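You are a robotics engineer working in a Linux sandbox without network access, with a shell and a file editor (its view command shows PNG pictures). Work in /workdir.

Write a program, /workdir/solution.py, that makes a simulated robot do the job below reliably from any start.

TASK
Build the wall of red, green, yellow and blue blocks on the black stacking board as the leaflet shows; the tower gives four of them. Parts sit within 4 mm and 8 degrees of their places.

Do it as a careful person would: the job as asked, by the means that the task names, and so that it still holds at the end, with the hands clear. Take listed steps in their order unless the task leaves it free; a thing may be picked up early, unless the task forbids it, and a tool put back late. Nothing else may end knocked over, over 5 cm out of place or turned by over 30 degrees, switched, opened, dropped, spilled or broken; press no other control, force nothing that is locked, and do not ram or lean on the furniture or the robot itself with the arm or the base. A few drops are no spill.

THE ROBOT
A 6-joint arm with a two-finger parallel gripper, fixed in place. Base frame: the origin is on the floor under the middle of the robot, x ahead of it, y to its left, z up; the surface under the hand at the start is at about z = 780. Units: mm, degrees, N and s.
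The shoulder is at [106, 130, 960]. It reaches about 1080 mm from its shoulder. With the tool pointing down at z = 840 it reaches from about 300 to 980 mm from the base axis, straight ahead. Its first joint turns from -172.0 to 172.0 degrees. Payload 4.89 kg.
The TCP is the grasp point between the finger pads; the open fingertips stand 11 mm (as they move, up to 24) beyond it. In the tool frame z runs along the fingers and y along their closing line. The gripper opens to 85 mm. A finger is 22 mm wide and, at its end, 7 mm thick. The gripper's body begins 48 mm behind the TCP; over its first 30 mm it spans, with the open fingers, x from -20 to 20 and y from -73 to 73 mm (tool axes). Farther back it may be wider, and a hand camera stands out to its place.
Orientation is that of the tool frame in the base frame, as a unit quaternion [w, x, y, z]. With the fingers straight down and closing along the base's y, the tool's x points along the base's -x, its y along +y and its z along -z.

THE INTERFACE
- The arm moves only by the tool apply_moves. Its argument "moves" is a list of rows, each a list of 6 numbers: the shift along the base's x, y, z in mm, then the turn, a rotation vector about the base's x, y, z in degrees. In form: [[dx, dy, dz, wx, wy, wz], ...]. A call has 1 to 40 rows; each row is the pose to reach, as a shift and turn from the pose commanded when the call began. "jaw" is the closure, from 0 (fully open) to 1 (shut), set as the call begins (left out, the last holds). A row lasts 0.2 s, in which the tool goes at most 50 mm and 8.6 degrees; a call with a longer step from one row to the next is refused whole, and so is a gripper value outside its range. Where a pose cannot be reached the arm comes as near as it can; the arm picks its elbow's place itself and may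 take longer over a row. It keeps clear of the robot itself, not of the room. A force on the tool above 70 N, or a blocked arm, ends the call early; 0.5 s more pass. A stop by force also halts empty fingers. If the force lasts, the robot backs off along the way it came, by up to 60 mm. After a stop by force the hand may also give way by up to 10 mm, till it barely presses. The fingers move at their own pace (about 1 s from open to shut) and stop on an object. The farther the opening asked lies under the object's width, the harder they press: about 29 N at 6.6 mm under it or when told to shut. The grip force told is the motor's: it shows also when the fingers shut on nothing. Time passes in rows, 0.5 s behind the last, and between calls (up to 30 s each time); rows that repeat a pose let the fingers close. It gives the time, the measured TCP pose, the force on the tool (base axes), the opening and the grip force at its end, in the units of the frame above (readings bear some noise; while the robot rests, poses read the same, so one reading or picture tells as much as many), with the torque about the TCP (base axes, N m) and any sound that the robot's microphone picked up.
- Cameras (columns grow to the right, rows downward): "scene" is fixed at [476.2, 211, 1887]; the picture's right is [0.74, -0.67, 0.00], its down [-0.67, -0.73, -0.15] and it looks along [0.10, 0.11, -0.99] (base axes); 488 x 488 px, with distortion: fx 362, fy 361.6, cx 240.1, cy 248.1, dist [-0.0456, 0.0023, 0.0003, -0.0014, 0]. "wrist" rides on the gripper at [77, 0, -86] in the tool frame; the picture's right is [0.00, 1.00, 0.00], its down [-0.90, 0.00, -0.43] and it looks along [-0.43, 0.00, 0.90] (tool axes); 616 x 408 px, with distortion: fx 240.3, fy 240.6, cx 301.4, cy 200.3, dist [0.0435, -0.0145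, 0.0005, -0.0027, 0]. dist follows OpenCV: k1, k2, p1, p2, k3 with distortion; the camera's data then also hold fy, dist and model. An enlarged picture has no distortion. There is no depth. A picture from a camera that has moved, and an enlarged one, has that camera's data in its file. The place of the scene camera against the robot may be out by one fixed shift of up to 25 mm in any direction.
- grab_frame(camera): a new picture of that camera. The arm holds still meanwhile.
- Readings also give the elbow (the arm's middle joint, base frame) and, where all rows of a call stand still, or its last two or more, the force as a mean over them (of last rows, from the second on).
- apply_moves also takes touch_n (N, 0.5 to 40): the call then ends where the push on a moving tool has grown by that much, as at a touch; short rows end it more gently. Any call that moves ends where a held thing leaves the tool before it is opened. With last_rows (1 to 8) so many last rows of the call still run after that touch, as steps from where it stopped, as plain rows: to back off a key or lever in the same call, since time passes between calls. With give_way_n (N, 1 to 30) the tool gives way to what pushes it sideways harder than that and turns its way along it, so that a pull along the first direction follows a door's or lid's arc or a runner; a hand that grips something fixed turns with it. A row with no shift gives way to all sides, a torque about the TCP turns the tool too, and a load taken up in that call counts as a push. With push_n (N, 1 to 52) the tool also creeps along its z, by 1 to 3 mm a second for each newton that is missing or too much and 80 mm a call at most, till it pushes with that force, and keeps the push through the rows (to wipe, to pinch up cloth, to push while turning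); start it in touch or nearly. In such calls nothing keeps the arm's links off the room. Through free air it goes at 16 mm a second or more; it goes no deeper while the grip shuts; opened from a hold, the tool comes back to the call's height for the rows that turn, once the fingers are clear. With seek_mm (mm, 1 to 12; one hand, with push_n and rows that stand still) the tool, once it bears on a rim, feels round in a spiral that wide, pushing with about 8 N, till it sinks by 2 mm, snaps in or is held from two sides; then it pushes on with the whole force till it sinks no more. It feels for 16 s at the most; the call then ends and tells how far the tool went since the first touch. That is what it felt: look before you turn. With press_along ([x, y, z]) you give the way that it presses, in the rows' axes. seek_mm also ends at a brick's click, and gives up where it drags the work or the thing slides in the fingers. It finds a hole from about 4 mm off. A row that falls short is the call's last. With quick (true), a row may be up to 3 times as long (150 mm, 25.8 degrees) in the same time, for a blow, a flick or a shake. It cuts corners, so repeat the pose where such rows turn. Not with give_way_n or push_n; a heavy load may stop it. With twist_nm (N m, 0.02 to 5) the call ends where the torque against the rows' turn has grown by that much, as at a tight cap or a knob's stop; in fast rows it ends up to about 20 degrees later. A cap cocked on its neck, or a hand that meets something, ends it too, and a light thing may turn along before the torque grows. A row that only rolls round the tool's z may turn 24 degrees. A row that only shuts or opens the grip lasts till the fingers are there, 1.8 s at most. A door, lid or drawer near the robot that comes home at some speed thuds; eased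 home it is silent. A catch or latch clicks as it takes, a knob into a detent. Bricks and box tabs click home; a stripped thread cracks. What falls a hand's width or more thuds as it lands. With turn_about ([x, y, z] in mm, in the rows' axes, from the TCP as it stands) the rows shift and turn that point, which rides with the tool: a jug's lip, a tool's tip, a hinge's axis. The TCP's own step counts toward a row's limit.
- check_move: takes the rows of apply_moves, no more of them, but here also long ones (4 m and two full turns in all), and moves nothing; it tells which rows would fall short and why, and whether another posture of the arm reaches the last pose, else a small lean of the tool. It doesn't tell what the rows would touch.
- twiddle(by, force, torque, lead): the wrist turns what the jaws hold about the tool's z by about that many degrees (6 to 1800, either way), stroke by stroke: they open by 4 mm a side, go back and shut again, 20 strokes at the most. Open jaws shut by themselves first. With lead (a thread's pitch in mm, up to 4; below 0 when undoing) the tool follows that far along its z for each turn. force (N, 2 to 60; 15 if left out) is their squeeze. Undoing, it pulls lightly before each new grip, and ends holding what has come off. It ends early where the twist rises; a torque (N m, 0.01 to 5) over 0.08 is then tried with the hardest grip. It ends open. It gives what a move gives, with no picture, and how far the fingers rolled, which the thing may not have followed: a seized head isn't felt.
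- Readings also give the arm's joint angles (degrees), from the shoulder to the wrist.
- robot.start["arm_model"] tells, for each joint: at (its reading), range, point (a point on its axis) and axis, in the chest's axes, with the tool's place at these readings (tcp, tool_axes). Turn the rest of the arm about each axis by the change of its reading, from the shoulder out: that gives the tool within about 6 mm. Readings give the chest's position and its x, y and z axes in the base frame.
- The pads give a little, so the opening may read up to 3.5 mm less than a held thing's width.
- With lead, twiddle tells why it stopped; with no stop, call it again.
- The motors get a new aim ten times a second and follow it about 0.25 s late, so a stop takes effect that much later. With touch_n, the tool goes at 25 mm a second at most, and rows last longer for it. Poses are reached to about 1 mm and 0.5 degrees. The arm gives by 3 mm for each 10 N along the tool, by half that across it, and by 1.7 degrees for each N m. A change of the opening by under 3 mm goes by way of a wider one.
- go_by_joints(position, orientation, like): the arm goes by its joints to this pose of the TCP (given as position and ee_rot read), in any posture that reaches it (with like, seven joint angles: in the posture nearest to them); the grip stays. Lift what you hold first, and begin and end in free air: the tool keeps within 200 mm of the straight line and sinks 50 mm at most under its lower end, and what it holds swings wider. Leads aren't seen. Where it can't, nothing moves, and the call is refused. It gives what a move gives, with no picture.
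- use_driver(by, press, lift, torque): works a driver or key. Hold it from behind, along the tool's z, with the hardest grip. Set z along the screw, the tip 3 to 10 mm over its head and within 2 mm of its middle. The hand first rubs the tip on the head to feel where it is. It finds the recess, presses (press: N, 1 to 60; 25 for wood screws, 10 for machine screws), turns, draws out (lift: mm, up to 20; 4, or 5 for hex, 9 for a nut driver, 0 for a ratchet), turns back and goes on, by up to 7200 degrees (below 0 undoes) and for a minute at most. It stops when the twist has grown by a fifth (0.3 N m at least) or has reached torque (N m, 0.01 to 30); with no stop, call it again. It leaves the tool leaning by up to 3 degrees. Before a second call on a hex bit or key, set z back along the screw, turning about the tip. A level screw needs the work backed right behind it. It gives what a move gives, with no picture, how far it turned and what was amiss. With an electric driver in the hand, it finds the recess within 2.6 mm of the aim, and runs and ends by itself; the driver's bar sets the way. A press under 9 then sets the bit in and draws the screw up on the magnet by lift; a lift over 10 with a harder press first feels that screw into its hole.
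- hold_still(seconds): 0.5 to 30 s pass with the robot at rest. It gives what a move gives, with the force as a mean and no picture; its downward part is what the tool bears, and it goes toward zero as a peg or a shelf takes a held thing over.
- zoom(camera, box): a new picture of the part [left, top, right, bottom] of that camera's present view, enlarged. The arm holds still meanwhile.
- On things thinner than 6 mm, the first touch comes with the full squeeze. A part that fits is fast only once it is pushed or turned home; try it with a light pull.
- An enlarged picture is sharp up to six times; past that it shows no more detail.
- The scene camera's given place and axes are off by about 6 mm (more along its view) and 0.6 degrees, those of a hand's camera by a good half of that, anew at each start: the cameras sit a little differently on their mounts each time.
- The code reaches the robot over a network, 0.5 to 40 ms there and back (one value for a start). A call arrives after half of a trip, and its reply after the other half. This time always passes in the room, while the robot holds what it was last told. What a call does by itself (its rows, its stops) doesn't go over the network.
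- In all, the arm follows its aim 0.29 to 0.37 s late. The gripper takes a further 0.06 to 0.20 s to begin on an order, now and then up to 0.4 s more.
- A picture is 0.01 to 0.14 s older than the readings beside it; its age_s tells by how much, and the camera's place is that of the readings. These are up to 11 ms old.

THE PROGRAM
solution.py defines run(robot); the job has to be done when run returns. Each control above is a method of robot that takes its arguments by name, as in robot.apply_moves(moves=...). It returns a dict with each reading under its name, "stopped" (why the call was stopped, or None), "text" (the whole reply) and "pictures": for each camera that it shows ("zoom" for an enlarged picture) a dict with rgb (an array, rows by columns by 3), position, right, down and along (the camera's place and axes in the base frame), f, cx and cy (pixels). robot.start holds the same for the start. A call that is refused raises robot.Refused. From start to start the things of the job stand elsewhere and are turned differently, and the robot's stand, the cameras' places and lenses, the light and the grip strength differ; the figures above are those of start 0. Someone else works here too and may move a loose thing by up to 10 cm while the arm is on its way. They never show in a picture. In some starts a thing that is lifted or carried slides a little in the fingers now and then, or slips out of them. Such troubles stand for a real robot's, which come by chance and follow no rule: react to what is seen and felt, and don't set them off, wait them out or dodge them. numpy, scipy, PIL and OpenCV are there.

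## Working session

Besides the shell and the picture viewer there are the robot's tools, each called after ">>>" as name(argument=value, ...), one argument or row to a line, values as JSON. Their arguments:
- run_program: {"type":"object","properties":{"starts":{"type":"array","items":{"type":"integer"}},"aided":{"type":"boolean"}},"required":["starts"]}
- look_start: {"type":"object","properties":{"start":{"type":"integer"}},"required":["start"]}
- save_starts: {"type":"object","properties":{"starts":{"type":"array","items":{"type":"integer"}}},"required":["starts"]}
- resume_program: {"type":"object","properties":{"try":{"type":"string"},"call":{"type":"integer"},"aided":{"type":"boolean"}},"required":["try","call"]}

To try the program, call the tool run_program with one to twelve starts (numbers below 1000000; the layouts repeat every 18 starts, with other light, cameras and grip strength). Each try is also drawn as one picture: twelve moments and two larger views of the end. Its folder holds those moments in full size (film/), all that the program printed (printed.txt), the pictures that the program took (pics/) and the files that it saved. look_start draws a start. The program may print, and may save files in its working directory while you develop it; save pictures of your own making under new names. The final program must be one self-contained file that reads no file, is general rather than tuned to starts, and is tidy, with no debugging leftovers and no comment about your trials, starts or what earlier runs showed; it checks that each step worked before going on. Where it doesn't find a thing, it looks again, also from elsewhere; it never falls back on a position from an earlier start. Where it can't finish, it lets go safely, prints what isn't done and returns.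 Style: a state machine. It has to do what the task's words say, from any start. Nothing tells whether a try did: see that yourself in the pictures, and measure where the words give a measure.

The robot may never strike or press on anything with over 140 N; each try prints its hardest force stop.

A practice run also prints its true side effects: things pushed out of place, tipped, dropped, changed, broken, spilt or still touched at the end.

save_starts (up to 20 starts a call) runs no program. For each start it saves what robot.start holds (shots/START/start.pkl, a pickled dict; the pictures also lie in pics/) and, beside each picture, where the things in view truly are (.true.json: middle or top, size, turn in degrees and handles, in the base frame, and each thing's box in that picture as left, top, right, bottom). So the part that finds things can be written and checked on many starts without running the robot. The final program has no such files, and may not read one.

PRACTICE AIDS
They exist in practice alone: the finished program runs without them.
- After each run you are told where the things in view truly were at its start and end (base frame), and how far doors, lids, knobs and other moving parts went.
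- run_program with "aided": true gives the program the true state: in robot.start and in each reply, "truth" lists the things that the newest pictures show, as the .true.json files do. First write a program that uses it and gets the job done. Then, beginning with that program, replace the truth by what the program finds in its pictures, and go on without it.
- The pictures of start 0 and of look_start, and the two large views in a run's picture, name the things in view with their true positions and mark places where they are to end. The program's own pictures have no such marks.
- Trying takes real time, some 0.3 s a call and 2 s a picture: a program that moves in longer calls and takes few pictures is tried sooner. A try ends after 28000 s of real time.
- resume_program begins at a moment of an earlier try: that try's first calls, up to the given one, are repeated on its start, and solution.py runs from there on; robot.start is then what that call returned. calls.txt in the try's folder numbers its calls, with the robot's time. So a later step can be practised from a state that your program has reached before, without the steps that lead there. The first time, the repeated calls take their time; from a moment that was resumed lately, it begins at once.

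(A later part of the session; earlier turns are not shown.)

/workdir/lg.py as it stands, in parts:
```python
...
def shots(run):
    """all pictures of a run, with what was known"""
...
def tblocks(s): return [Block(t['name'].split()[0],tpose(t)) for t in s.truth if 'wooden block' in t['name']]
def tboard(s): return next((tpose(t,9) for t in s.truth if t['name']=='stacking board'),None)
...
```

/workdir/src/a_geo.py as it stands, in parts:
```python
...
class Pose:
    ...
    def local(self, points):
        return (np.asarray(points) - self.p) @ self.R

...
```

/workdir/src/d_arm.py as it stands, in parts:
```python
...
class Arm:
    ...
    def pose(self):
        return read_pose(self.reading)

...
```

>>> run_program(
  starts=[6,8,12,13,14,15],
  aided=true,
)

```text
start 6: the program ran to its end; ended at 336 s after 168 calls; force stops 0; side effects: none; picture: runs/014_start6/film.png
truly, at the start (base frame, mm): stacking board middle [551.0, 252.0, 789.0], turned -132.0 degrees; green wooden block middle [414.0, 606.0, 797.0], turned -112.0 degrees; yellow wooden block middle [729.0, 49.0, 802.0], turned -87.0 degrees; blue wooden block middle [424.0, 817.0, 937.0], turned 36.0 degrees; red wooden block middle [425.0, 817.0, 902.0], turned 31.0 degrees; red wooden block middle [424.0, 817.0, 867.0], turned 29.0 degrees; green wooden block middle [341.0, 454.0, 797.0], turned 84.0 degrees; yellow wooden block middle [531.0, 462.0, 797.0], turned 75.0 degrees; blue wooden block middle [214.0, 536.0, 797.0], turned -131.0 degrees; red wooden block middle [425.0, 818.0, 832.0], turned 32.0 degrees; white wooden block middle [668.0, 97.0, 802.0], turned 71.0 degrees; orange wooden block middle [645.0, 38.0, 802.0], turned 59.0 degrees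; block tray middle [707.0, 96.0, 793.0], turned 66.0 degrees
truly, at the end (base frame, mm): stacking board middle [551.0, 252.0, 789.0], turned -132.0 degrees; green wooden block middle [550.0, 252.0, 842.0], turned -132.0 degrees; yellow wooden block middle [516.0, 215.0, 842.0], turned -42.0 degrees; blue wooden block middle [534.0, 233.0, 807.0], turned 48.0 degrees; red wooden block middle [500.0, 196.0, 807.0], turned 48.0 degrees; red wooden block middle [583.0, 289.0, 842.0], turned 48.0 degrees; green wooden block middle [601.0, 306.0, 807.0], turned 48.0 degrees; yellow wooden block middle [567.0, 270.0, 807.0], turned 48.0 degrees; blue wooden block middle [568.0, 270.0, 877.0], turned -132.0 degrees; red wooden block middle [533.0, 233.0, 877.0], turned 48.0 degrees
truly, parts that move: pendant enabling bar slides from 0 (shut) to 2 (open) mm: -0 at the start, -0 to -0 on the way, -0 at the end; pendant speed key slides from 0 (shut) to 2 (open) mm: -0 at the start, -0 to -0 on the way, -0 at the end; pendant store key slides from 0 (shut) to 2 (open) mm: -0 at the start, -0 to -0 on the way, -0 at the end; green test key slides from 0 (shut) to 2 (open) mm: -0 at the start, -0 to -0 on the way, -0 at the end; tester power switch turns from -18 (shut) to 18 (open) degrees: -18 at the start, -18 to -18 on the way, -18 at the end
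blue block set in the wall; 1 in place
red block set in the wall; 2 in place
green block set in the wall; 3 in place
yellow block set in the wall; 4 in place
red block set in the wall; 5 in place
yellow block set in the wall; 6 in place
green block set in the wall; 7 in place
red block set in the wall; 8 in place
blue block set in the wall; 9 in place
the wall is built

start 8: the program ran to its end; ended at 327 s after 166 calls; force stops 0; side effects: none; picture: runs/014_start8/film.png
truly, at the start (base frame, mm): stacking board middle [411.0, 280.0, 789.0], turned -29.0 degrees; green wooden block middle [290.0, 496.0, 797.0], turned 0.0 degrees; yellow wooden block middle [858.0, 42.0, 802.0], turned 52.0 degrees; blue wooden block middle [472.0, 779.0, 937.0], turned 58.0 degrees; red wooden block middle [472.0, 780.0, 902.0], turned 53.0 degrees; red wooden block middle [472.0, 779.0, 867.0], turned 51.0 degrees; green wooden block middle [460.0, 392.0, 797.0], turned 63.0 degrees; yellow wooden block middle [545.0, 178.0, 797.0], turned 148.0 degrees; blue wooden block middle [641.0, 347.0, 797.0], turned 178.0 degrees; red wooden block middle [472.0, 780.0, 832.0], turned 54.0 degrees
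truly, at the end (base frame, mm): stacking board middle [411.0, 280.0, 789.0], turned -29.0 degrees; green wooden block middle [345.0, 316.0, 807.0], turned 61.0 degrees; yellow wooden block middle [454.0, 255.0, 842.0], turned 61.0 degrees; blue wooden block middle [434.0, 268.0, 807.0], turned -29.0 degrees; red wooden block middle [477.0, 244.0, 807.0], turned 61.0 degrees; red wooden block middle [366.0, 304.0, 842.0], turned 61.0 degrees; green wooden block middle [411.0, 280.0, 842.0], turned 61.0 degrees; yellow wooden block middle [390.0, 293.0, 807.0], turned 151.0 degrees; blue wooden block middle [389.0, 292.0, 877.0], turned 151.0 degrees; red wooden block middle [433.0, 268.0, 877.0], turned 61.0 degrees
truly, parts that move: pendant enabling bar slides from 0 (shut) to 2 (open) mm: -0 at the start, -0 to -0 on the way, -0 at the end; pendant speed key slides from 0 (shut) to 2 (open) mm: -0 at the start, -0 to -0 on the way, -0 at the end
blue block set in the wall; 1 in place
red block set in the wall; 2 in place
yellow block set in the wall; 3 in place
green block set in the wall; 4 in place
red block set in the wall; 5 in place
green block set in the wall; 6 in place
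yellow block set in the wall; 7 in place
red block set in the wall; 8 in place
blue block set in the wall; 9 in place
the wall is built

start 12: the program ran to its end; ended at 345 s after 171 calls; force stops 0; side effects: none; picture: runs/014_start12/film.png
truly, at the start (base frame, mm): stacking board middle [560.0, 374.0, 789.0], turned -48.0 degrees; green wooden block middle [446.0, 874.0, 797.0], turned -164.0 degrees; yellow wooden block middle [834.0, 108.0, 802.0], turned 179.0 degrees; blue wooden block middle [432.0, 758.0, 937.0], turned 45.0 degrees; red wooden block middle [433.0, 758.0, 902.0], turned 40.0 degrees; red wooden block middle [432.0, 758.0, 867.0], turned 38.0 degrees; green wooden block middle [381.0, 478.0, 797.0], turned -145.0 degrees; yellow wooden block middle [528.0, 265.0, 797.0], turned 93.0 degrees; blue wooden block middle [404.0, 380.0, 797.0], turned -141.0 degrees; red wooden block middle [433.0, 758.0, 832.0], turned 41.0 degrees
truly, at the end (base frame, mm): stacking board middle [560.0, 374.0, 789.0], turned -48.0 degrees; green wooden block middle [560.0, 373.0, 842.0], turned 132.0 degrees; yellow wooden block middle [594.0, 336.0, 842.0], turned 133.0 degrees; blue wooden block middle [576.0, 355.0, 807.0], turned -47.0 degrees; red wooden block middle [610.0, 319.0, 807.0], turned -48.0 degrees; red wooden block middle [524.0, 410.0, 842.0], turned -48.0 degrees; green wooden block middle [509.0, 430.0, 807.0], turned 132.0 degrees; yellow wooden block middle [543.0, 393.0, 807.0], turned 43.0 degrees; blue wooden block middle [542.0, 393.0, 877.0], turned 132.0 degrees; red wooden block middle [576.0, 355.0, 877.0], turned -48.0 degrees
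truly, parts that move: pendant enabling bar slides from 0 (shut) to 2 (open) mm: -0 at the start, -0 to -0 on the way, -0 at the end; tester power switch turns from -18 (shut) to 18 (open) degrees: -18 at the start, -18 to -18 on the way, -18 at the end
blue block set in the wall; 1 in place
red block set in the wall; 2 in place
yellow block set in the wall; 3 in place
green block set in the wall; 4 in place
red block set in the wall; 5 in place
yellow block set in the wall; 6 in place
green block set in the wall; 7 in place
red block set in the wall; 8 in place
blue block set in the wall; 9 in place
the wall is built

start 13: the program ran to its end; ended at 355 s after 177 calls; force stops 0; side effects: none; picture: runs/014_start13/film.png
truly, at the start (base frame, mm): stacking board middle [464.0, 493.0, 789.0], turned -31.0 degrees; green wooden block middle [361.0, 437.0, 797.0], turned 54.0 degrees; yellow wooden block middle [950.0, 7.0, 802.0], turned -62.0 degrees; blue wooden block middle [430.0, 685.0, 937.0], turned 33.0 degrees; red wooden block middle [430.0, 685.0, 902.0], turned 28.0 degrees; red wooden block middle [429.0, 685.0, 867.0], turned 26.0 degrees; green wooden block middle [510.0, 232.0, 797.0], turned -142.0 degrees; yellow wooden block middle [688.0, 420.0, 797.0], turned 78.0 degrees; blue wooden block middle [494.0, 639.0, 797.0], turned 57.0 degrees; red wooden block middle [430.0, 686.0, 832.0], turned 29.0 degrees
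truly, at the end (base frame, mm): stacking board middle [464.0, 493.0, 789.0], turned -31.0 degrees; green wooden block middle [464.0, 493.0, 842.0], turned -30.0 degrees; yellow wooden block middle [508.0, 468.0, 842.0], turned 59.0 degrees; blue wooden block middle [486.0, 481.0, 807.0], turned -31.0 degrees; red wooden block middle [530.0, 455.0, 807.0], turned -30.0 degrees; red wooden block middle [421.0, 518.0, 842.0], turned -31.0 degrees; green wooden block middle [399.0, 532.0, 807.0], turned -30.0 degrees; yellow wooden block middle [442.0, 506.0, 807.0], turned 60.0 degrees; blue wooden block middle [442.0, 506.0, 877.0], turned -31.0 degrees; red wooden block middle [486.0, 481.0, 877.0], turned -31.0 degrees
truly, parts that move: pendant enabling bar slides from 0 (shut) to 2 (open) mm: -0 at the start, -0 to -0 on the way, -0 at the end; pendant store key slides from 0 (shut) to 2 (open) mm: -0 at the start, -0 to -0 on the way, -0 at the end; pendant speed key slides from 0 (shut) to 2 (open) mm: -0 at the start, -0 to -0 on the way, -0 at the end; green test key slides from 0 (shut) to 2 (open) mm: -0 at the start, -0 to -0 on the way, -0 at the end; rear probe pin slides from 0 (shut) to 2 (open) mm: -0 at the start, -0 to -0 on the way, -0 at the end
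blue block set in the wall; 1 in place
red block set in the wall; 2 in place
green block set in the wall; 3 in place
yellow block set in the wall; 4 in place
red block set in the wall; 5 in place
green block set in the wall; 6 in place
yellow block set in the wall; 7 in place
red block set in the wall; 8 in place
blue block set in the wall; 9 in place
the wall is built

start 14: the program ran to its end; ended at 347 s after 173 calls; force stops 0; side effects: none; picture: runs/014_start14/film.png
truly, at the start (base frame, mm): stacking board middle [578.0, 376.0, 789.0], turned 52.0 degrees; green wooden block middle [442.0, 515.0, 797.0], turned -143.0 degrees; yellow wooden block middle [855.0, 84.0, 802.0], turned 117.0 degrees; blue wooden block middle [511.0, 671.0, 937.0], turned 53.0 degrees; red wooden block middle [511.0, 671.0, 902.0], turned 48.0 degrees; red wooden block middle [510.0, 671.0, 867.0], turned 46.0 degrees; green wooden block middle [390.0, 373.0, 797.0], turned -10.0 degrees; yellow wooden block middle [738.0, 195.0, 797.0], turned -126.0 degrees; blue wooden block middle [466.0, 767.0, 797.0], turned 85.0 degrees; red wooden block middle [511.0, 672.0, 832.0], turned 49.0 degrees
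truly, at the end (base frame, mm): stacking board middle [578.0, 376.0, 789.0], turned 52.0 degrees; green wooden block middle [578.0, 377.0, 842.0], turned -128.0 degrees; yellow wooden block middle [609.0, 416.0, 842.0], turned 142.0 degrees; blue wooden block middle [593.0, 396.0, 807.0], turned 52.0 degrees; red wooden block middle [625.0, 435.0, 807.0], turned 52.0 degrees; red wooden block middle [547.0, 337.0, 842.0], turned 52.0 degrees; green wooden block middle [532.0, 316.0, 807.0], turned 52.0 degrees; yellow wooden block middle [563.0, 356.0, 807.0], turned -128.0 degrees; blue wooden block middle [562.0, 356.0, 877.0], turned 142.0 degrees; red wooden block middle [593.0, 397.0, 877.0], turned 52.0 degrees
truly, parts that move: pendant enabling bar slides from 0 (shut) to 2 (open) mm: -0 at the start, -0 to -0 on the way, -0 at the end; pendant speed key slides from 0 (shut) to 2 (open) mm: -0 at the start, -0 to -0 on the way, -0 at the end; pendant store key slides from 0 (shut) to 2 (open) mm: -0 at the start, -0 to -0 on the way, -0 at the end
blue block set in the wall; 1 in place
red block set in the wall; 2 in place
green block set in the wall; 3 in place
yellow block set in the wall; 4 in place
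red block set in the wall; 5 in place
green block set in the wall; 6 in place
yellow block set in the wall; 7 in place
red block set in the wall; 8 in place
blue block set in the wall; 9 in place
the wall is built

start 15: the program ran to its end; ended at 339 s after 166 calls; force stops 0; side effects: none; picture: runs/014_start15/film.png
truly, at the start (base frame, mm): stacking board middle [697.0, 306.0, 789.0], turned -44.0 degrees; green wooden block middle [570.0, 584.0, 797.0], turned 20.0 degrees; yellow wooden block middle [862.0, 65.0, 802.0], turned -83.0 degrees; blue wooden block middle [504.0, 681.0, 937.0], turned 58.0 degrees; red wooden block middle [504.0, 681.0, 902.0], turned 53.0 degrees; red wooden block middle [504.0, 681.0, 867.0], turned 51.0 degrees; green wooden block middle [439.0, 499.0, 797.0], turned -114.0 degrees; yellow wooden block middle [678.0, 498.0, 797.0], turned -102.0 degrees; blue wooden block middle [578.0, 279.0, 797.0], turned 91.0 degrees; red wooden block middle [504.0, 682.0, 832.0], turned 54.0 degrees
truly, at the end (base frame, mm): stacking board middle [697.0, 306.0, 789.0], turned -44.0 degrees; green wooden block middle [696.0, 305.0, 842.0], turned -44.0 degrees; yellow wooden block middle [732.0, 270.0, 842.0], turned -134.0 degrees; blue wooden block middle [714.0, 288.0, 807.0], turned -44.0 degrees; red wooden block middle [751.0, 253.0, 807.0], turned -44.0 degrees; red wooden block middle [660.0, 341.0, 842.0], turned -44.0 degrees; green wooden block middle [642.0, 358.0, 807.0], turned -44.0 degrees; yellow wooden block middle [678.0, 324.0, 807.0], turned -134.0 degrees; blue wooden block middle [678.0, 324.0, 877.0], turned 46.0 degrees; red wooden block middle [715.0, 289.0, 877.0],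 turned -44.0 degrees
truly, parts that move: pendant enabling bar slides from 0 (shut) to 2 (open) mm: -0 at the start, -0 to -0 on the way, -0 at the end; pendant speed key slides from 0 (shut) to 2 (open) mm: -0 at the start, -0 to -0 on the way, -0 at the end; pendant store key slides from 0 (shut) to 2 (open) mm: -0 at the start, -0 to -0 on the way, -0 at the end; green test key slides from 0 (shut) to 2 (open) mm: -0 at the start, -0 to -0 on the way, -0 at the end; tester power switch turns from -18 (shut) to 18 (open) degrees: -18 at the start, -18 to -18 on the way, -18 at the end
blue block set in the wall; 1 in place
red block set in the wall; 2 in place
green block set in the wall; 3 in place
yellow block set in the wall; 4 in place
red block set in the wall; 5 in place
green block set in the wall; 6 in place
yellow block set in the wall; 7 in place
red block set in the wall; 8 in place
blue block set in the wall; 9 in place
the wall is built
```

```bash
cd /workdir && cp -r src src_v2 && cat score.py; python3 score.py 014_start6 014_start8 014_start12 014_start13 014_start14 014_start15
```

```text
# true errors in the wall at the last inspection, and the check's own measurements
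from lg import *
ims=[]
for run in sys.argv[1:]:
    S=shots(run); I=[s for s in S if s.state=='inspect' and not s.zoom]
    if not I: print(run,'no inspect'); continue
    s=I[-1]; sc=Scene(); sc.board=tboard(s); o=[]
    for sl in SLOTS:
        p=sc.slot_pose(sl); b=min(tblocks(s),key=lambda b:np.linalg.norm(b.pose.p-p.p))
        o.append('%.1f%s'%(np.linalg.norm(b.pose.p-p.p),'' if b.colour==sl.colour else '!'))
    R={}
    for s in S:
        if s.zoom and s.state in('inspect','release'):
            sc=scene(s); v=view(s); T=tblocks(s)
            for b in sc.blocks:
                if sc.on_board(b.pose.p) and (s.state=='inspect' or apart(b.pose.p,v.tool.p)<20 and sc.uncovered(b)):
                    t=min(T,key=lambda t:np.linalg.norm(t.pose.p-b.pose.p))
                    f=fit_cube([v],b.colour,b.pose,sc.SPANS,sc.obstacles(b)); e=apart(f.pose.p,t.pose.p)
                    R.setdefault(s.state,[]).append([e,apart(f.pose.p,b.pose.p),angle_between(f.pose,b.pose),f.quality,f.samples])
                    if f.quality<.65 or e>2 or apart(f.pose.p,b.pose.p)>2.7:
                        from t13 import draw_edges
                        a=draw_edges(v,b.colour,f.pose); cv2.putText(a,'%s %d %s q%.2f e%.1f n%d'%(run,s.n,b.colour,f.quality,e,f.samples),(2,18),0,.7,(255,255,0),2); ims.append(a)
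    print(run,'true off',*o,'|',*['%s err %.1f/%.1f off<%.1f ang<%.1f q>%.2f n>%d;'%(k[:3],np.median(np.array(r)[:,0]),*np.max(r,0)[:3],*np.min(r,0)[3:]) for k,r in R.items()])
if ims: sheet(ims[:9],3); print(len(ims),'bad')
014_start6 true off 2.3 1.1 0.3 0.5 1.8 1.0 1.4 0.7 1.2 | rel err 0.6/0.9 off<1.0 ang<1.0 q>0.95 n>66; ins err 1.2/1.6 off<2.2 ang<4.7 q>0.81 n>19;
014_start8 true off 0.7 1.3 1.0 0.7 1.0 0.0 1.2 0.2 0.2 | rel err 0.6/0.8 off<1.4 ang<0.4 q>0.88 n>66; ins err 1.1/1.9 off<2.4 ang<3.2 q>0.71 n>17;
014_start12 true off 0.5 0.3 0.9 1.3 2.7 1.0 0.6 1.2 0.9 | rel err 0.6/0.9 off<0.9 ang<0.6 q>0.94 n>66; ins err 0.7/1.5 off<1.6 ang<5.2 q>0.76 n>19;
014_start13 true off 0.2 0.4 1.1 1.5 1.0 0.0 1.2 0.4 1.1 | rel err 0.4/0.6 off<0.9 ang<0.8 q>0.95 n>66; ins err 0.6/1.8 off<2.6 ang<3.0 q>0.76 n>16;
014_start14 true off 0.7 0.5 0.5 0.7 0.7 1.0 0.3 0.5 1.3 | rel err 0.6/1.1 off<1.0 ang<0.6 q>0.97 n>66; ins err 1.0/1.9 off<2.4 ang<5.1 q>0.85 n>20;
014_start15 true off 0.8 1.0 1.2 0.6 0.7 1.4 1.6 1.0 0.5 | rel err 0.4/0.9 off<1.0 ang<0.4 q>0.98 n>66; ins err 1.1/1.5 off<1.9 ang<5.8 q>0.88 n>18;
```

View /workdir/runs/014_start6/film.png

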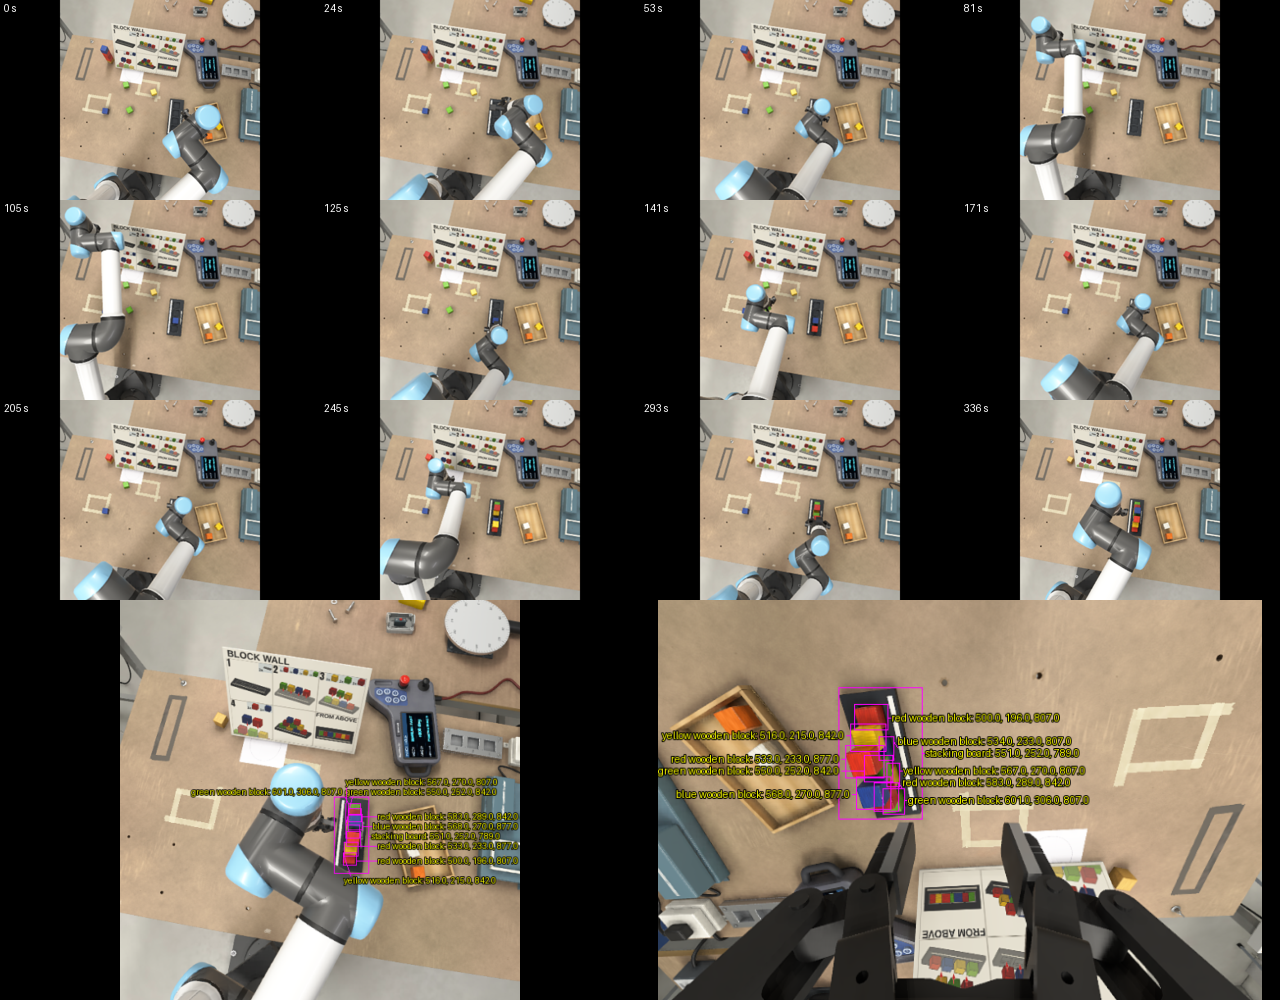

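```bash
cd /workdir && python3 t17.py 014_start12; cat > t25.py <<'P'
# history of true positions of wall blocks in the board frame
from lg import *
S=shots(sys.argv[1]); last={}
for s in S:
    tb=tboard(s)
    if tb is None: continue
    for b in tblocks(s):
        l=tb.local(b.pose.p)
        if abs(l[0])<100 and abs(l[1])<10 and l[2]<85 and np.linalg.norm(b.pose.p-s.read['position'])>30:
            k=(b.colour,int(round(l[2]/35)))
            if k not in last or np.linalg.norm(last[k]-l)>.3: print(s.n,s.call,s.state,k,l,b.pose.p,tb.p)
            last[k]=l
P
python3 t25.py 014_start12; grep -E "held|off|touch" runs/014_start12/trace.txt | sed -n 28,56p | cut -c1-170
```

```text
014_start12
  board est-true [ 0.1 -0.9] 0.4 mount [ 3.8 -1.1  8.4]
   1   -50 F [-0.2  0.5  0.2] felt off [ 0.2 -0.9] opened [-1.1 -0.6] held-true [ 1.  -0.2] true off [-0.4 -2.7] inspect off [-0.8 -0.8] toolx -1
   1    50 F [-0.6 -0.   1. ] felt off [ 0.3 -0. ] opened [-0.2  0.6] held-true [-0.3 -0.4] true off [ 0.6 -0.2] inspect off [0.6 0.4] toolx -1
   1     0 F [-0.1 -0.   0.3] felt off [-0.  0.] opened [ 0. -0.] held-true [-0.7 -0. ] true off [ 0.7 -0.7] inspect off [0.4 0.1] toolx -1
   2    25 F [0.6 0.1 0.5] felt off [-0.3 -0.1] opened [-0.3 -0.1] held-true [0.3 0.4] true off [-0.4 -0.8] inspect off [-0.7  0.7] toolx -1
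   2   -25 F [-0.  -0.6  1. ] felt off [-0.1  0.7] opened [-0.8 -0.3] held-true [ 0.3 -0.3] true off [-1.  -0.7] inspect off [-1.3  0.6] toolx -1
15 40 release ('blue', 0) [24.8 -0.8  9.5] [576.  355.  807.5] [560. 374. 798.]
19 55 release ('red', 0) [74.3  0.4  9.5] [610.  319.  807.5] [560. 374. 798.]
23 70 release ('yellow', 0) [-25.5   0.1   9.5] [543.  393.  807.5] [560. 374. 798.]
27 86 inspect ('green', 0) [-75.7  -0.4   9.5] [509.  430.  807.5] [560. 374. 798.]
32 102 release ('red', 1) [-50.8  -2.7  44.5] [524.  410.  842.5] [560. 374. 798.]
36 117 release ('yellow', 1) [51.  -0.2 44.5] [594.  336.  842.5] [560. 374. 798.]
40 133 inspect ('green', 1) [ 0.7 -0.7 44.5] [560.  373.  842.5] [560. 374. 798.]
45 149 release ('red', 2) [24.8 -0.8 79.5] [576.  355.  877.5] [560. 374. 798.]
50 169 inspect ('blue', 2) [-26.2  -0.7  79.5] [542.  393.  877.5] [560. 374. 798.]
   #99 {'touch_n': 3.0} [525.  409.7 861.2] F [0.2 0.5 0.2] w 35.0 stopped in row 9: the force on the tool changed by as much as was aske
    held [ 0.1  0.  18.6] [ 0.  0. -0.] Slot(row=1, x=-50.4, colour='red') [err [ 1.  -0.3 -0.4] 0.1 red]
    off [ 0.2 -0.9  0.1]
   #106 {'touch_n': 4.0} [834.5 107.9 819.8] F [0.2 0.2 0.1] w 45.7 
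    held [-0.1  0.  17.4] [ 0.  0. -0.] Slot(row=1, x=50.4, colour='yellow') 
    held [-0.1  0.  20.7] [ 0.  0. -0.] Slot(row=1, x=50.4, colour='yellow') [err [-0.1 -0.2  0.6] -0.5 yel]
   #114 {'touch_n': 3.0} [593.6 335.8 864. ] F [-0.4  0.4  1. ] w 34.8 stopped in row 8: the force on the tool changed by as much as was aske
    held [-0.1  0.  20.7] [ 0.  0. -0.] Slot(row=1, x=50.4, colour='yellow') [err [-0.3 -0.3  0.3] -0.5 yel]
    off [ 0.3 -0.   0.8]
   #121 {'touch_n': 4.0} [438.5 871.7 816.7] F [-0.2 -0.3  0. ] w 45.4 
    held [ 2.8  0.  20.8] [ 0. 30.  0.] Slot(row=1, x=0.0, colour='green') 
    held [ 4.5  0.  23.7] [ 0. 30.  0.] Slot(row=1, x=0.0, colour='green') [err [0.1 0.1 0.6] 0.5 gre]
   #129 {'touch_n': 3.0} [554.2 379.1 866.3] F [-0.1  0.1  0.3] w 34.7 stopped in row 7: the force on the tool changed by as much as was aske
    held [ 4.4  0.  23.4] [ 0. 30.  0.] Slot(row=1, x=0.0, colour='green') [err [-0.5  0.2  0.8] 0.5 gre]
    off [-0.   0.   1.3]
   #138 {'touch_n': 4.0} [433.1 758.7 848.8] F [-0.1  0.5 -0.1] w 45.4 
    held [ 0.   0.  16.5] [0. 0. 0.] Slot(row=2, x=25.2, colour='red') 
    held [ 0.   0.  16.6] [0. 0. 0.] Slot(row=2, x=25.2, colour='red') [err [ 0.4 -0.4 -0.3] 0.5 red]
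   #146 {'touch_n': 3.0} [576.3 354.9 894.2] F [ 0.5 -0.4  0.5] w 35.1 stopped in row 8: the force on the tool changed by as much as was aske
    held [ 0.   0.  16.4] [0. 0. 0.] Slot(row=2, x=25.2, colour='red') [err [ 0.3 -0.  -0.2] 0.5 red]
    off [-0.3 -0.1  0.3]
   #153 {'touch_n': 4.0} [404.2 380.4 814.4] F [ 0.7  0.9 -0.8] w 45.5 
    held [ 0.3  0.  17.1] [0. 0. 0.] Slot(row=2, x=-25.2, colour='blue') 
    held [ 0.3 -0.  17.3] [0. 0. 0.] Slot(row=2, x=-25.2, colour='blue') [err [ 0.4 -0.6 -0.6] 0.2 blu]
   #161 {'touch_n': 3.0} [543.9 391.3 894.7] F [0.3 0.6 1. ] w 34.8 stopped in row 9: the force on the tool changed by as much as was aske
   #165 {'touch_n': 3.0} [543.3 392.4 894.8] F [-0.5 -0.4  1. ] w 34.8 stopped in row 9: the force on the tool changed by as much as was aske
    held [ 0.3  0.  16.9] [0. 0. 0.] Slot(row=2, x=-25.2, colour='blue') [err [ 0.1 -0.4  0.9] 0.2 blu]
    off [-0.1  0.7  0.4]
```

>>> run_program(
  starts=[16,17,18,19,20,21,22,23,25,27],
  aided=true,
)

```text
start 16: the program ran to its end; ended at 398 s after 194 calls; force stops 0; side effects: none; picture: runs/015_start16/film.png
truly, at the start (base frame, mm): stacking board middle [484.0, 469.0, 789.0], turned -132.0 degrees; green wooden block middle [418.0, 647.0, 797.0], turned 102.0 degrees; yellow wooden block middle [886.0, 33.0, 802.0], turned -133.0 degrees; blue wooden block middle [511.0, 734.0, 937.0], turned 53.0 degrees; red wooden block middle [511.0, 734.0, 902.0], turned 48.0 degrees; red wooden block middle [511.0, 734.0, 867.0], turned 46.0 degrees; green wooden block middle [626.0, 218.0, 797.0], turned 130.0 degrees; yellow wooden block middle [792.0, 253.0, 797.0], turned -22.0 degrees; blue wooden block middle [667.0, 529.0, 797.0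], turned -163.0 degrees; red wooden block middle [512.0, 735.0, 832.0], turned 49.0 degrees
truly, at the end (base frame, mm): stacking board middle [484.0, 469.0, 789.0], turned -132.0 degrees; green wooden block middle [483.0, 468.0, 842.0], turned 138.0 degrees; yellow wooden block middle [450.0, 431.0, 842.0], turned -42.0 degrees; blue wooden block middle [467.0, 449.0, 807.0], turned 48.0 degrees; red wooden block middle [433.0, 414.0, 807.0], turned 48.0 degrees; red wooden block middle [516.0, 505.0, 842.0], turned 48.0 degrees; green wooden block middle [535.0, 525.0, 807.0], turned 138.0 degrees; yellow wooden block middle [501.0, 488.0, 807.0], turned 48.0 degrees; blue wooden block middle [501.0, 487.0, 877.0], turned -132.0 degrees; red wooden block middle [467.0, 450.0, 877.0], turned 48.0 degrees
truly, parts that move: pendant enabling bar slides from 0 (shut) to 2 (open) mm: -0 at the start, -0 to -0 on the way, -0 at the end; pendant speed key slides from 0 (shut) to 2 (open) mm: -0 at the start, -0 to -0 on the way, -0 at the end; green test key slides from 0 (shut) to 2 (open) mm: -0 at the start, -0 to -0 on the way, -0 at the end; tester power switch turns from -18 (shut) to 18 (open) degrees: -18 at the start, -18 to -18 on the way, -18 at the end; pendant store key slides from 0 (shut) to 2 (open) mm: -0 at the start, -0 to -0 on the way, -0 at the end
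blue block set in the wall; 1 in place
red block set in the wall; 2 in place
green block set in the wall; 3 in place
yellow block set in the wall; 4 in place
the green block of row 1 has to be set anew
green block set in the wall; 4 in place
red block set in the wall; 5 in place
green block set in the wall; 6 in place
yellow block set in the wall; 7 in place
red block set in the wall; 8 in place
blue block set in the wall; 9 in place
the wall is built

start 17: the program ran to its end; ended at 351 s after 167 calls; force stops 0; side effects: none; picture: runs/015_start17/film.png
truly, at the start (base frame, mm): stacking board middle [527.0, 287.0, 789.0], turned -94.0 degrees; green wooden block middle [327.0, 493.0, 797.0], turned -36.0 degrees; yellow wooden block middle [882.0, 2.0, 802.0], turned 124.0 degrees; blue wooden block middle [454.0, 680.0, 937.0], turned 27.0 degrees; red wooden block middle [454.0, 680.0, 902.0], turned 22.0 degrees; red wooden block middle [454.0, 680.0, 867.0], turned 20.0 degrees; green wooden block middle [457.0, 771.0, 797.0], turned 98.0 degrees; yellow wooden block middle [660.0, 195.0, 797.0], turned -166.0 degrees; blue wooden block middle [627.0, 414.0, 797.0], turned 86.0 degrees; red wooden block middle [455.0, 680.0, 832.0], turned 23.0 degrees; plain wooden block middle [455.0, 680.0, 797.0], turned 19.0 degrees
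truly, at the end (base frame, mm): stacking board middle [527.0, 287.0, 789.0], turned -94.0 degrees; green wooden block middle [533.0, 362.0, 807.0], turned -4.0 degrees; yellow wooden block middle [523.0, 237.0, 842.0], turned 86.0 degrees; blue wooden block middle [525.0, 261.0, 807.0], turned -94.0 degrees; red wooden block middle [522.0, 211.0, 807.0], turned -94.0 degrees; red wooden block middle [530.0, 338.0, 842.0], turned -94.0 degrees; green wooden block middle [527.0, 286.0, 842.0], turned 85.0 degrees; yellow wooden block middle [529.0, 312.0, 807.0], turned -94.0 degrees; blue wooden block middle [529.0, 311.0, 877.0], turned -4.0 degrees; red wooden block middle [525.0, 263.0, 877.0], turned -94.0 degrees
truly, parts that move: pendant enabling bar slides from 0 (shut) to 2 (open) mm: -0 at the start, -0 to -0 on the way, -0 at the end; green test key slides from 0 (shut) to 2 (open) mm: -0 at the start, -0 to -0 on the way, -0 at the end; tester power switch turns from -18 (shut) to 18 (open) degrees: -18 at the start, -18 to -18 on the way, -18 at the end; pendant store key slides from 0 (shut) to 2 (open) mm: -0 at the start, -0 to -0 on the way, -0 at the end
blue block set in the wall; 1 in place
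red block set in the wall; 2 in place
green block set in the wall; 3 in place
yellow block set in the wall; 4 in place
red block set in the wall; 5 in place
yellow block set in the wall; 6 in place
green block set in the wall; 7 in place
red block set in the wall; 8 in place
blue block set in the wall; 9 in place
the wall is built

start 18: the program ran to its end; ended at 373 s after 183 calls; force stops 0; side effects: none; picture: runs/015_start18/film.png
truly, at the start (base frame, mm): stacking board middle [521.0, 328.0, 789.0], turned 122.0 degrees; green wooden block middle [546.0, 582.0, 797.0], turned 65.0 degrees; yellow wooden block middle [876.0, -3.0, 802.0], turned 56.0 degrees; blue wooden block middle [507.0, 726.0, 937.0], turned 70.0 degrees; red wooden block middle [507.0, 726.0, 902.0], turned 65.0 degrees; red wooden block middle [507.0, 725.0, 867.0], turned 63.0 degrees; green wooden block middle [828.0, 447.0, 797.0], turned -36.0 degrees; yellow wooden block middle [741.0, 381.0, 797.0], turned -39.0 degrees; blue wooden block middle [390.0, 524.0, 797.0], turned -111.0 degrees; red wooden block middle [508.0, 726.0, 832.0], turned 66.0 degrees
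truly, at the end (base frame, mm): stacking board middle [521.0, 328.0, 789.0], turned 122.0 degrees; green wooden block middle [562.0, 264.0, 807.0], turned 122.0 degrees; yellow wooden block middle [494.0, 371.0, 842.0], turned 122.0 degrees; blue wooden block middle [508.0, 349.0, 807.0], turned 122.0 degrees; red wooden block middle [482.0, 392.0, 807.0], turned 122.0 degrees; red wooden block middle [547.0, 286.0, 842.0], turned -58.0 degrees; green wooden block middle [521.0, 328.0, 842.0], turned 32.0 degrees; yellow wooden block middle [535.0, 307.0, 807.0], turned 32.0 degrees; blue wooden block middle [534.0, 307.0, 877.0], turned -59.0 degrees; red wooden block middle [509.0, 348.0, 877.0], turned 122.0 degrees
truly, parts that move: pendant enabling bar slides from 0 (shut) to 2 (open) mm: -0 at the start, -0 to -0 on the way, -0 at the end; green test key slides from 0 (shut) to 2 (open) mm: -0 at the start, -0 to -0 on the way, -0 at the end; tester power switch turns from -18 (shut) to 18 (open) degrees: -18 at the start, -18 to -18 on the way, -18 at the end; pendant speed key slides from 0 (shut) to 2 (open) mm: -0 at the start, -0 to -0 on the way, -0 at the end; pendant store key slides from 0 (shut) to 2 (open) mm: -0 at the start, -0 to -0 on the way, -0 at the end; pendant home key slides from 0 (shut) to 2 (open) mm: -0 at the start, -0 to -0 on the way, -0 at the end
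blue block set in the wall; 1 in place
red block set in the wall; 2 in place
green block set in the wall; 3 in place
yellow block set in the wall; 4 in place
red block set in the wall; 5 in place
yellow block set in the wall; 6 in place
green block set in the wall; 7 in place
red block set in the wall; 8 in place
blue block set in the wall; 9 in place
the blue block of row 3 has to be set anew
blue block set in the wall; 9 in place
the wall is built

start 19: the program ran to its end; ended at 344 s after 167 calls; force stops 0; side effects: none; picture: runs/015_start19/film.png
truly, at the start (base frame, mm): stacking board middle [655.0, 239.0, 789.0], turned -63.0 degrees; green wooden block middle [557.0, 370.0, 797.0], turned -141.0 degrees; yellow wooden block middle [814.0, -13.0, 802.0], turned -102.0 degrees; blue wooden block middle [499.0, 690.0, 937.0], turned 42.0 degrees; red wooden block middle [499.0, 690.0, 902.0], turned 37.0 degrees; red wooden block middle [498.0, 690.0, 867.0], turned 35.0 degrees; green wooden block middle [427.0, 286.0, 797.0], turned -93.0 degrees; yellow wooden block middle [620.0, -94.0, 797.0], turned -176.0 degrees; blue wooden block middle [281.0, 458.0, 797.0], turned 160.0 degrees; red wooden block middle [499.0, 691.0, 832.0], turned 38.0 degrees
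truly, at the end (base frame, mm): stacking board middle [655.0, 239.0, 789.0], turned -63.0 degrees; green wooden block middle [654.0, 240.0, 842.0], turned 117.0 degrees; yellow wooden block middle [677.0, 194.0, 842.0], turned -153.0 degrees; blue wooden block middle [666.0, 217.0, 807.0], turned -64.0 degrees; red wooden block middle [689.0, 173.0, 807.0], turned -63.0 degrees; red wooden block middle [631.0, 285.0, 842.0], turned -63.0 degrees; green wooden block middle [620.0, 307.0, 807.0], turned -153.0 degrees; yellow wooden block middle [643.0, 262.0, 807.0], turned -63.0 degrees; blue wooden block middle [643.0, 261.0, 877.0], turned -153.0 degrees; red wooden block middle [666.0, 217.0, 877.0], turned -63.0 degrees
truly, parts that move: pendant enabling bar slides from 0 (shut) to 2 (open) mm: -0 at the start, -0 to -0 on the way, -0 at the end; green test key slides from 0 (shut) to 2 (open) mm: -0 at the start, -0 to -0 on the way, -0 at the end
blue block set in the wall; 1 in place
red block set in the wall; 2 in place
green block set in the wall; 3 in place
yellow block set in the wall; 4 in place
red block set in the wall; 5 in place
green block set in the wall; 6 in place
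yellow block set in the wall; 7 in place
red block set in the wall; 8 in place
blue block set in the wall; 9 in place
the wall is built

start 20: the program ran to its end; ended at 340 s after 168 calls; force stops 0; side effects: none; picture: runs/015_start20/film.png
truly, at the start (base frame, mm): stacking board middle [525.0, 384.0, 789.0], turned -129.0 degrees; green wooden block middle [391.0, 679.0, 797.0], turned -2.0 degrees; yellow wooden block middle [748.0, 26.0, 802.0], turned 64.0 degrees; blue wooden block middle [443.0, 731.0, 937.0], turned 17.0 degrees; red wooden block middle [443.0, 731.0, 902.0], turned 12.0 degrees; red wooden block middle [442.0, 731.0, 867.0], turned 10.0 degrees; green wooden block middle [350.0, 613.0, 797.0], turned -151.0 degrees; yellow wooden block middle [564.0, 174.0, 797.0], turned -167.0 degrees; blue wooden block middle [371.0, 403.0, 797.0], turned 77.0 degrees; red wooden block middle [443.0, 732.0, 832.0], turned 13.0 degrees
truly, at the end (base frame, mm): stacking board middle [525.0, 384.0, 789.0], turned -129.0 degrees; green wooden block middle [525.0, 383.0, 842.0], turned -38.0 degrees; yellow wooden block middle [494.0, 344.0, 842.0], turned 141.0 degrees; blue wooden block middle [510.0, 364.0, 807.0], turned 51.0 degrees; red wooden block middle [478.0, 325.0, 807.0], turned 51.0 degrees; red wooden block middle [555.0, 423.0, 842.0], turned 52.0 degrees; green wooden block middle [572.0, 443.0, 807.0], turned -128.0 degrees; yellow wooden block middle [541.0, 404.0, 807.0], turned -128.0 degrees; blue wooden block middle [540.0, 403.0, 877.0], turned 51.0 degrees; red wooden block middle [509.0, 364.0, 877.0], turned 52.0 degrees
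truly, parts that move: pendant enabling bar slides from 0 (shut) to 2 (open) mm: -0 at the start, -0 to -0 on the way, -0 at the end; green test key slides from 0 (shut) to 2 (open) mm: -0 at the start, -0 to -0 on the way, -0 at the end; tester power switch turns from -18 (shut) to 18 (open) degrees: -18 at the start, -18 to -18 on the way, -18 at the end
blue block set in the wall; 1 in place
red block set in the wall; 2 in place
yellow block set in the wall; 3 in place
green block set in the wall; 4 in place
red block set in the wall; 5 in place
yellow block set in the wall; 6 in place
green block set in the wall; 7 in place
red block set in the wall; 8 in place
blue block set in the wall; 9 in place
the wall is built

start 21: the program ran to its end; ended at 344 s after 170 calls; force stops 0; side effects: none; picture: runs/015_start21/film.png
truly, at the start (base frame, mm): stacking board middle [542.0, 266.0, 789.0], turned -16.0 degrees; green wooden block middle [324.0, 663.0, 797.0], turned 83.0 degrees; yellow wooden block middle [845.0, 72.0, 802.0], turned -64.0 degrees; blue wooden block middle [459.0, 805.0, 937.0], turned 18.0 degrees; red wooden block middle [459.0, 805.0, 902.0], turned 13.0 degrees; red wooden block middle [459.0, 805.0, 867.0], turned 11.0 degrees; green wooden block middle [494.0, 737.0, 797.0], turned 144.0 degrees; yellow wooden block middle [782.0, 354.0, 797.0], turned 135.0 degrees; blue wooden block middle [494.0, 473.0, 797.0], turned -93.0 degrees; red wooden block middle [460.0, 805.0, 832.0], turned 14.0 degrees; plain wooden block middle [459.0, 805.0, 797.0], turned 10.0 degrees
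truly, at the end (base frame, mm): stacking board middle [542.0, 266.0, 789.0], turned -16.0 degrees; green wooden block middle [470.0, 287.0, 807.0], turned -16.0 degrees; yellow wooden block middle [518.0, 273.0, 807.0], turned -15.0 degrees; blue wooden block middle [567.0, 260.0, 807.0], turned -16.0 degrees; red wooden block middle [614.0, 246.0, 807.0], turned -106.0 degrees; red wooden block middle [494.0, 280.0, 842.0], turned -16.0 degrees; green wooden block middle [543.0, 266.0, 842.0], turned 164.0 degrees; yellow wooden block middle [591.0, 253.0, 842.0], turned 75.0 degrees; blue wooden block middle [518.0, 273.0, 877.0], turned -106.0 degrees; red wooden block middle [566.0, 259.0, 877.0], turned -16.0 degrees
truly, parts that move: pendant enabling bar slides from 0 (shut) to 2 (open) mm: -0 at the start, -0 to -0 on the way, -0 at the end; green test key slides from 0 (shut) to 2 (open) mm: -0 at the start, -0 to -0 on the way, -0 at the end; tester power switch turns from -18 (shut) to 18 (open) degrees: -18 at the start, -18 to -18 on the way, -18 at the end; pendant speed key slides from 0 (shut) to 2 (open) mm: -0 at the start, -0 to -0 on the way, -0 at the end
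blue block set in the wall; 1 in place
red block set in the wall; 2 in place
green block set in the wall; 3 in place
yellow block set in the wall; 4 in place
red block set in the wall; 5 in place
yellow block set in the wall; 6 in place
green block set in the wall; 7 in place
red block set in the wall; 8 in place
blue block set in the wall; 9 in place
the wall is built

start 22: the program ran to its end; ended at 352 s after 170 calls; force stops 0; side effects: none; picture: runs/015_start22/film.png
truly, at the start (base frame, mm): stacking board middle [582.0, 272.0, 789.0], turned 136.0 degrees; green wooden block middle [413.0, 612.0, 797.0], turned 59.0 degrees; yellow wooden block middle [800.0, -7.0, 802.0], turned 89.0 degrees; blue wooden block middle [486.0, 767.0, 937.0], turned 35.0 degrees; red wooden block middle [486.0, 767.0, 902.0], turned 30.0 degrees; red wooden block middle [486.0, 767.0, 867.0], turned 28.0 degrees; green wooden block middle [592.0, 430.0, 797.0], turned -3.0 degrees; yellow wooden block middle [687.0, 139.0, 797.0], turned 170.0 degrees; blue wooden block middle [416.0, 332.0, 797.0], turned -77.0 degrees; red wooden block middle [487.0, 768.0, 832.0], turned 31.0 degrees; orange wooden block middle [692.0, -19.0, 802.0], turned 40.0 degrees; white wooden block middle [734.0, 28.0, 802.0], turned 52.0 degrees; block tray middle [770.0, 14.0, 793.0], turned 47.0 degrees
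truly, at the end (base frame, mm): stacking board middle [582.0, 272.0, 789.0], turned 136.0 degrees; green wooden block middle [581.0, 273.0, 842.0], turned -44.0 degrees; yellow wooden block middle [545.0, 307.0, 842.0], turned 46.0 degrees; blue wooden block middle [563.0, 290.0, 807.0], turned -44.0 degrees; red wooden block middle [526.0, 324.0, 807.0], turned -43.0 degrees; red wooden block middle [617.0, 237.0, 842.0], turned -43.0 degrees; green wooden block middle [637.0, 220.0, 807.0], turned -44.0 degrees; yellow wooden block middle [600.0, 255.0, 807.0], turned 137.0 degrees; blue wooden block middle [600.0, 254.0, 877.0], turned -133.0 degrees; red wooden block middle [563.0, 290.0, 877.0], turned 47.0 degrees
truly, parts that move: pendant enabling bar slides from 0 (shut) to 2 (open) mm: -0 at the start, -0 to -0 on the way, -0 at the end; pendant home key slides from 0 (shut) to 2 (open) mm: -0 at the start, -0 to -0 on the way, -0 at the end; green test key slides from 0 (shut) to 2 (open) mm: -0 at the start, -0 to -0 on the way, -0 at the end; tester power switch turns from -18 (shut) to 18 (open) degrees: -18 at the start, -18 to -18 on the way, -18 at the end; pendant reset key slides from 0 (shut) to 2 (open) mm: -0 at the start, -0 to -0 on the way, -0 at the end; pendant joystick turns from -20 (shut) to 20 (open) degrees: 0 at the start, 0 to 0 on the way, 0 at the end; pendant stop button slides from 0 (shut) to 4 (open) mm: 0 at the start, 0 to 0 on the way, 0 at the end; pendant speed key slides from 0 (shut) to 2 (open) mm: -0 at the start, -0 to -0 on the way, -0 at the end
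blue block set in the wall; 1 in place
red block set in the wall; 2 in place
yellow block set in the wall; 3 in place
green block set in the wall; 4 in place
red block set in the wall; 5 in place
green block set in the wall; 6 in place
yellow block set in the wall; 7 in place
red block set in the wall; 8 in place
blue block set in the wall; 9 in place
the wall is built

start 23: the program ran to its end; ended at 368 s after 173 calls; force stops 0; side effects: none; picture: runs/015_start23/film.png
truly, at the start (base frame, mm): stacking board middle [474.0, 454.0, 789.0], turned -39.0 degrees; green wooden block middle [280.0, 608.0, 797.0], turned -86.0 degrees; yellow wooden block middle [714.0, 52.0, 802.0], turned -128.0 degrees; blue wooden block middle [360.0, 778.0, 937.0], turned 66.0 degrees; red wooden block middle [360.0, 778.0, 902.0], turned 61.0 degrees; red wooden block middle [360.0, 778.0, 867.0], turned 59.0 degrees; green wooden block middle [385.0, 708.0, 797.0], turned 123.0 degrees; yellow wooden block middle [465.0, 121.0, 797.0], turned 51.0 degrees; blue wooden block middle [223.0, 735.0, 797.0], turned -53.0 degrees; red wooden block middle [361.0, 779.0, 832.0], turned 62.0 degrees
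truly, at the end (base frame, mm): stacking board middle [474.0, 454.0, 789.0], turned -39.0 degrees; green wooden block middle [415.0, 501.0, 807.0], turned -38.0 degrees; yellow wooden block middle [513.0, 423.0, 842.0], turned -128.0 degrees; blue wooden block middle [494.0, 439.0, 807.0], turned -38.0 degrees; red wooden block middle [533.0, 407.0, 807.0], turned -39.0 degrees; red wooden block middle [434.0, 485.0, 842.0], turned -38.0 degrees; green wooden block middle [473.0, 454.0, 842.0], turned 142.0 degrees; yellow wooden block middle [454.0, 470.0, 807.0], turned 52.0 degrees; blue wooden block middle [455.0, 469.0, 877.0], turned -128.0 degrees; red wooden block middle [494.0, 438.0, 877.0], turned -38.0 degrees
truly, parts that move: pendant enabling bar slides from 0 (shut) to 2 (open) mm: -0 at the start, -0 to -0 on the way, -0 at the end; pendant speed key slides from 0 (shut) to 2 (open) mm: -0 at the start, -0 to -0 on the way, -0 at the end; tester power switch turns from -18 (shut) to 18 (open) degrees: -18 at the start, -18 to -18 on the way, -18 at the end
blue block set in the wall; 1 in place
red block set in the wall; 2 in place
yellow block set in the wall; 3 in place
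green block set in the wall; 4 in place
red block set in the wall; 5 in place
yellow block set in the wall; 6 in place
green block set in the wall; 7 in place
red block set in the wall; 8 in place
blue block set in the wall; 9 in place
the wall is built

start 25: the program ran to its end; ended at 338 s after 166 calls; force stops 0; side effects: none; picture: runs/015_start25/film.png
truly, at the start (base frame, mm): stacking board middle [483.0, 277.0, 789.0], turned 50.0 degrees; green wooden block middle [512.0, 480.0, 797.0], turned -122.0 degrees; yellow wooden block middle [828.0, 60.0, 802.0], turned -113.0 degrees; blue wooden block middle [426.0, 785.0, 937.0], turned 14.0 degrees; red wooden block middle [426.0, 785.0, 902.0], turned 9.0 degrees; red wooden block middle [425.0, 785.0, 867.0], turned 7.0 degrees; green wooden block middle [379.0, 728.0, 797.0], turned 165.0 degrees; yellow wooden block middle [740.0, 213.0, 797.0], turned -134.0 degrees; blue wooden block middle [471.0, 541.0, 797.0], turned 69.0 degrees; red wooden block middle [426.0, 786.0, 832.0], turned 10.0 degrees
truly, at the end (base frame, mm): stacking board middle [483.0, 277.0, 789.0], turned 50.0 degrees; green wooden block middle [434.0, 219.0, 807.0], turned -130.0 degrees; yellow wooden block middle [515.0, 315.0, 842.0], turned -40.0 degrees; blue wooden block middle [499.0, 296.0, 807.0], turned 50.0 degrees; red wooden block middle [532.0, 334.0, 807.0], turned 50.0 degrees; red wooden block middle [450.0, 239.0, 842.0], turned 50.0 degrees; green wooden block middle [483.0, 277.0, 842.0], turned 140.0 degrees; yellow wooden block middle [467.0, 258.0, 807.0], turned -130.0 degrees; blue wooden block middle [466.0, 258.0, 877.0], turned 49.0 degrees; red wooden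 block middle [498.0, 296.0, 877.0], turned 50.0 degrees
truly, parts that move: pendant enabling bar slides from 0 (shut) to 2 (open) mm: -0 at the start, -0 to -0 on the way, -0 at the end; pendant store key slides from 0 (shut) to 2 (open) mm: -0 at the start, -0 to -0 on the way, -0 at the end; pendant speed key slides from 0 (shut) to 2 (open) mm: -0 at the start, -0 to -0 on the way, -0 at the end; pendant home key slides from 0 (shut) to 2 (open) mm: -0 at the start, -0 to -0 on the way, -0 at the end; green test key slides from 0 (shut) to 2 (open) mm: -0 at the start, -0 to -0 on the way, -0 at the end; tester power switch turns from -18 (shut) to 18 (open) degrees: -18 at the start, -18 to -18 on the way, -18 at the end
blue block set in the wall; 1 in place
red block set in the wall; 2 in place
green block set in the wall; 3 in place
yellow block set in the wall; 4 in place
red block set in the wall; 5 in place
green block set in the wall; 6 in place
yellow block set in the wall; 7 in place
red block set in the wall; 8 in place
blue block set in the wall; 9 in place
the wall is built

start 27: the program ran to its end; ended at 344 s after 166 calls; force stops 0; side effects: none; picture: runs/015_start27/film.png
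truly, at the start (base frame, mm): stacking board middle [490.0, 451.0, 789.0], turned 156.0 degrees; green wooden block middle [354.0, 771.0, 797.0], turned 152.0 degrees; yellow wooden block middle [815.0, 211.0, 802.0], turned 33.0 degrees; blue wooden block middle [411.0, 806.0, 937.0], turned 47.0 degrees; red wooden block middle [411.0, 806.0, 902.0], turned 42.0 degrees; red wooden block middle [411.0, 806.0, 867.0], turned 40.0 degrees; green wooden block middle [309.0, 916.0, 797.0], turned 43.0 degrees; yellow wooden block middle [642.0, 297.0, 797.0], turned 40.0 degrees; blue wooden block middle [508.0, 600.0, 797.0], turned -123.0 degrees; red wooden block middle [411.0, 807.0, 832.0], turned 43.0 degrees
truly, at the end (base frame, mm): stacking board middle [490.0, 451.0, 789.0], turned 156.0 degrees; green wooden block middle [558.0, 419.0, 807.0], turned 66.0 degrees; yellow wooden block middle [444.0, 470.0, 842.0], turned 65.0 degrees; blue wooden block middle [467.0, 461.0, 807.0], turned -24.0 degrees; red wooden block middle [422.0, 482.0, 807.0], turned -24.0 degrees; red wooden block middle [535.0, 430.0, 842.0], turned -24.0 degrees; green wooden block middle [490.0, 450.0, 842.0], turned -25.0 degrees; yellow wooden block middle [514.0, 441.0, 807.0], turned -24.0 degrees; blue wooden block middle [513.0, 439.0, 877.0], turned 156.0 degrees; red wooden block middle [467.0, 461.0, 877.0], turned -24.0 degrees
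truly, parts that move: pendant enabling bar slides from 0 (shut) to 2 (open) mm: -0 at the start, -0 to -0 on the way, -0 at the end; green test key slides from 0 (shut) to 2 (open) mm: -0 at the start, -0 to -0 on the way, -0 at the end; tester power switch turns from -18 (shut) to 18 (open) degrees: -18 at the start, -18 to -18 on the way, -18 at the end; pendant store key slides from 0 (shut) to 2 (open) mm: -0 at the start, -0 to -0 on the way, -0 at the end
blue block set in the wall; 1 in place
red block set in the wall; 2 in place
yellow block set in the wall; 3 in place
green block set in the wall; 4 in place
red block set in the wall; 5 in place
yellow block set in the wall; 6 in place
green block set in the wall; 7 in place
red block set in the wall; 8 in place
blue block set in the wall; 9 in place
the wall is built
```

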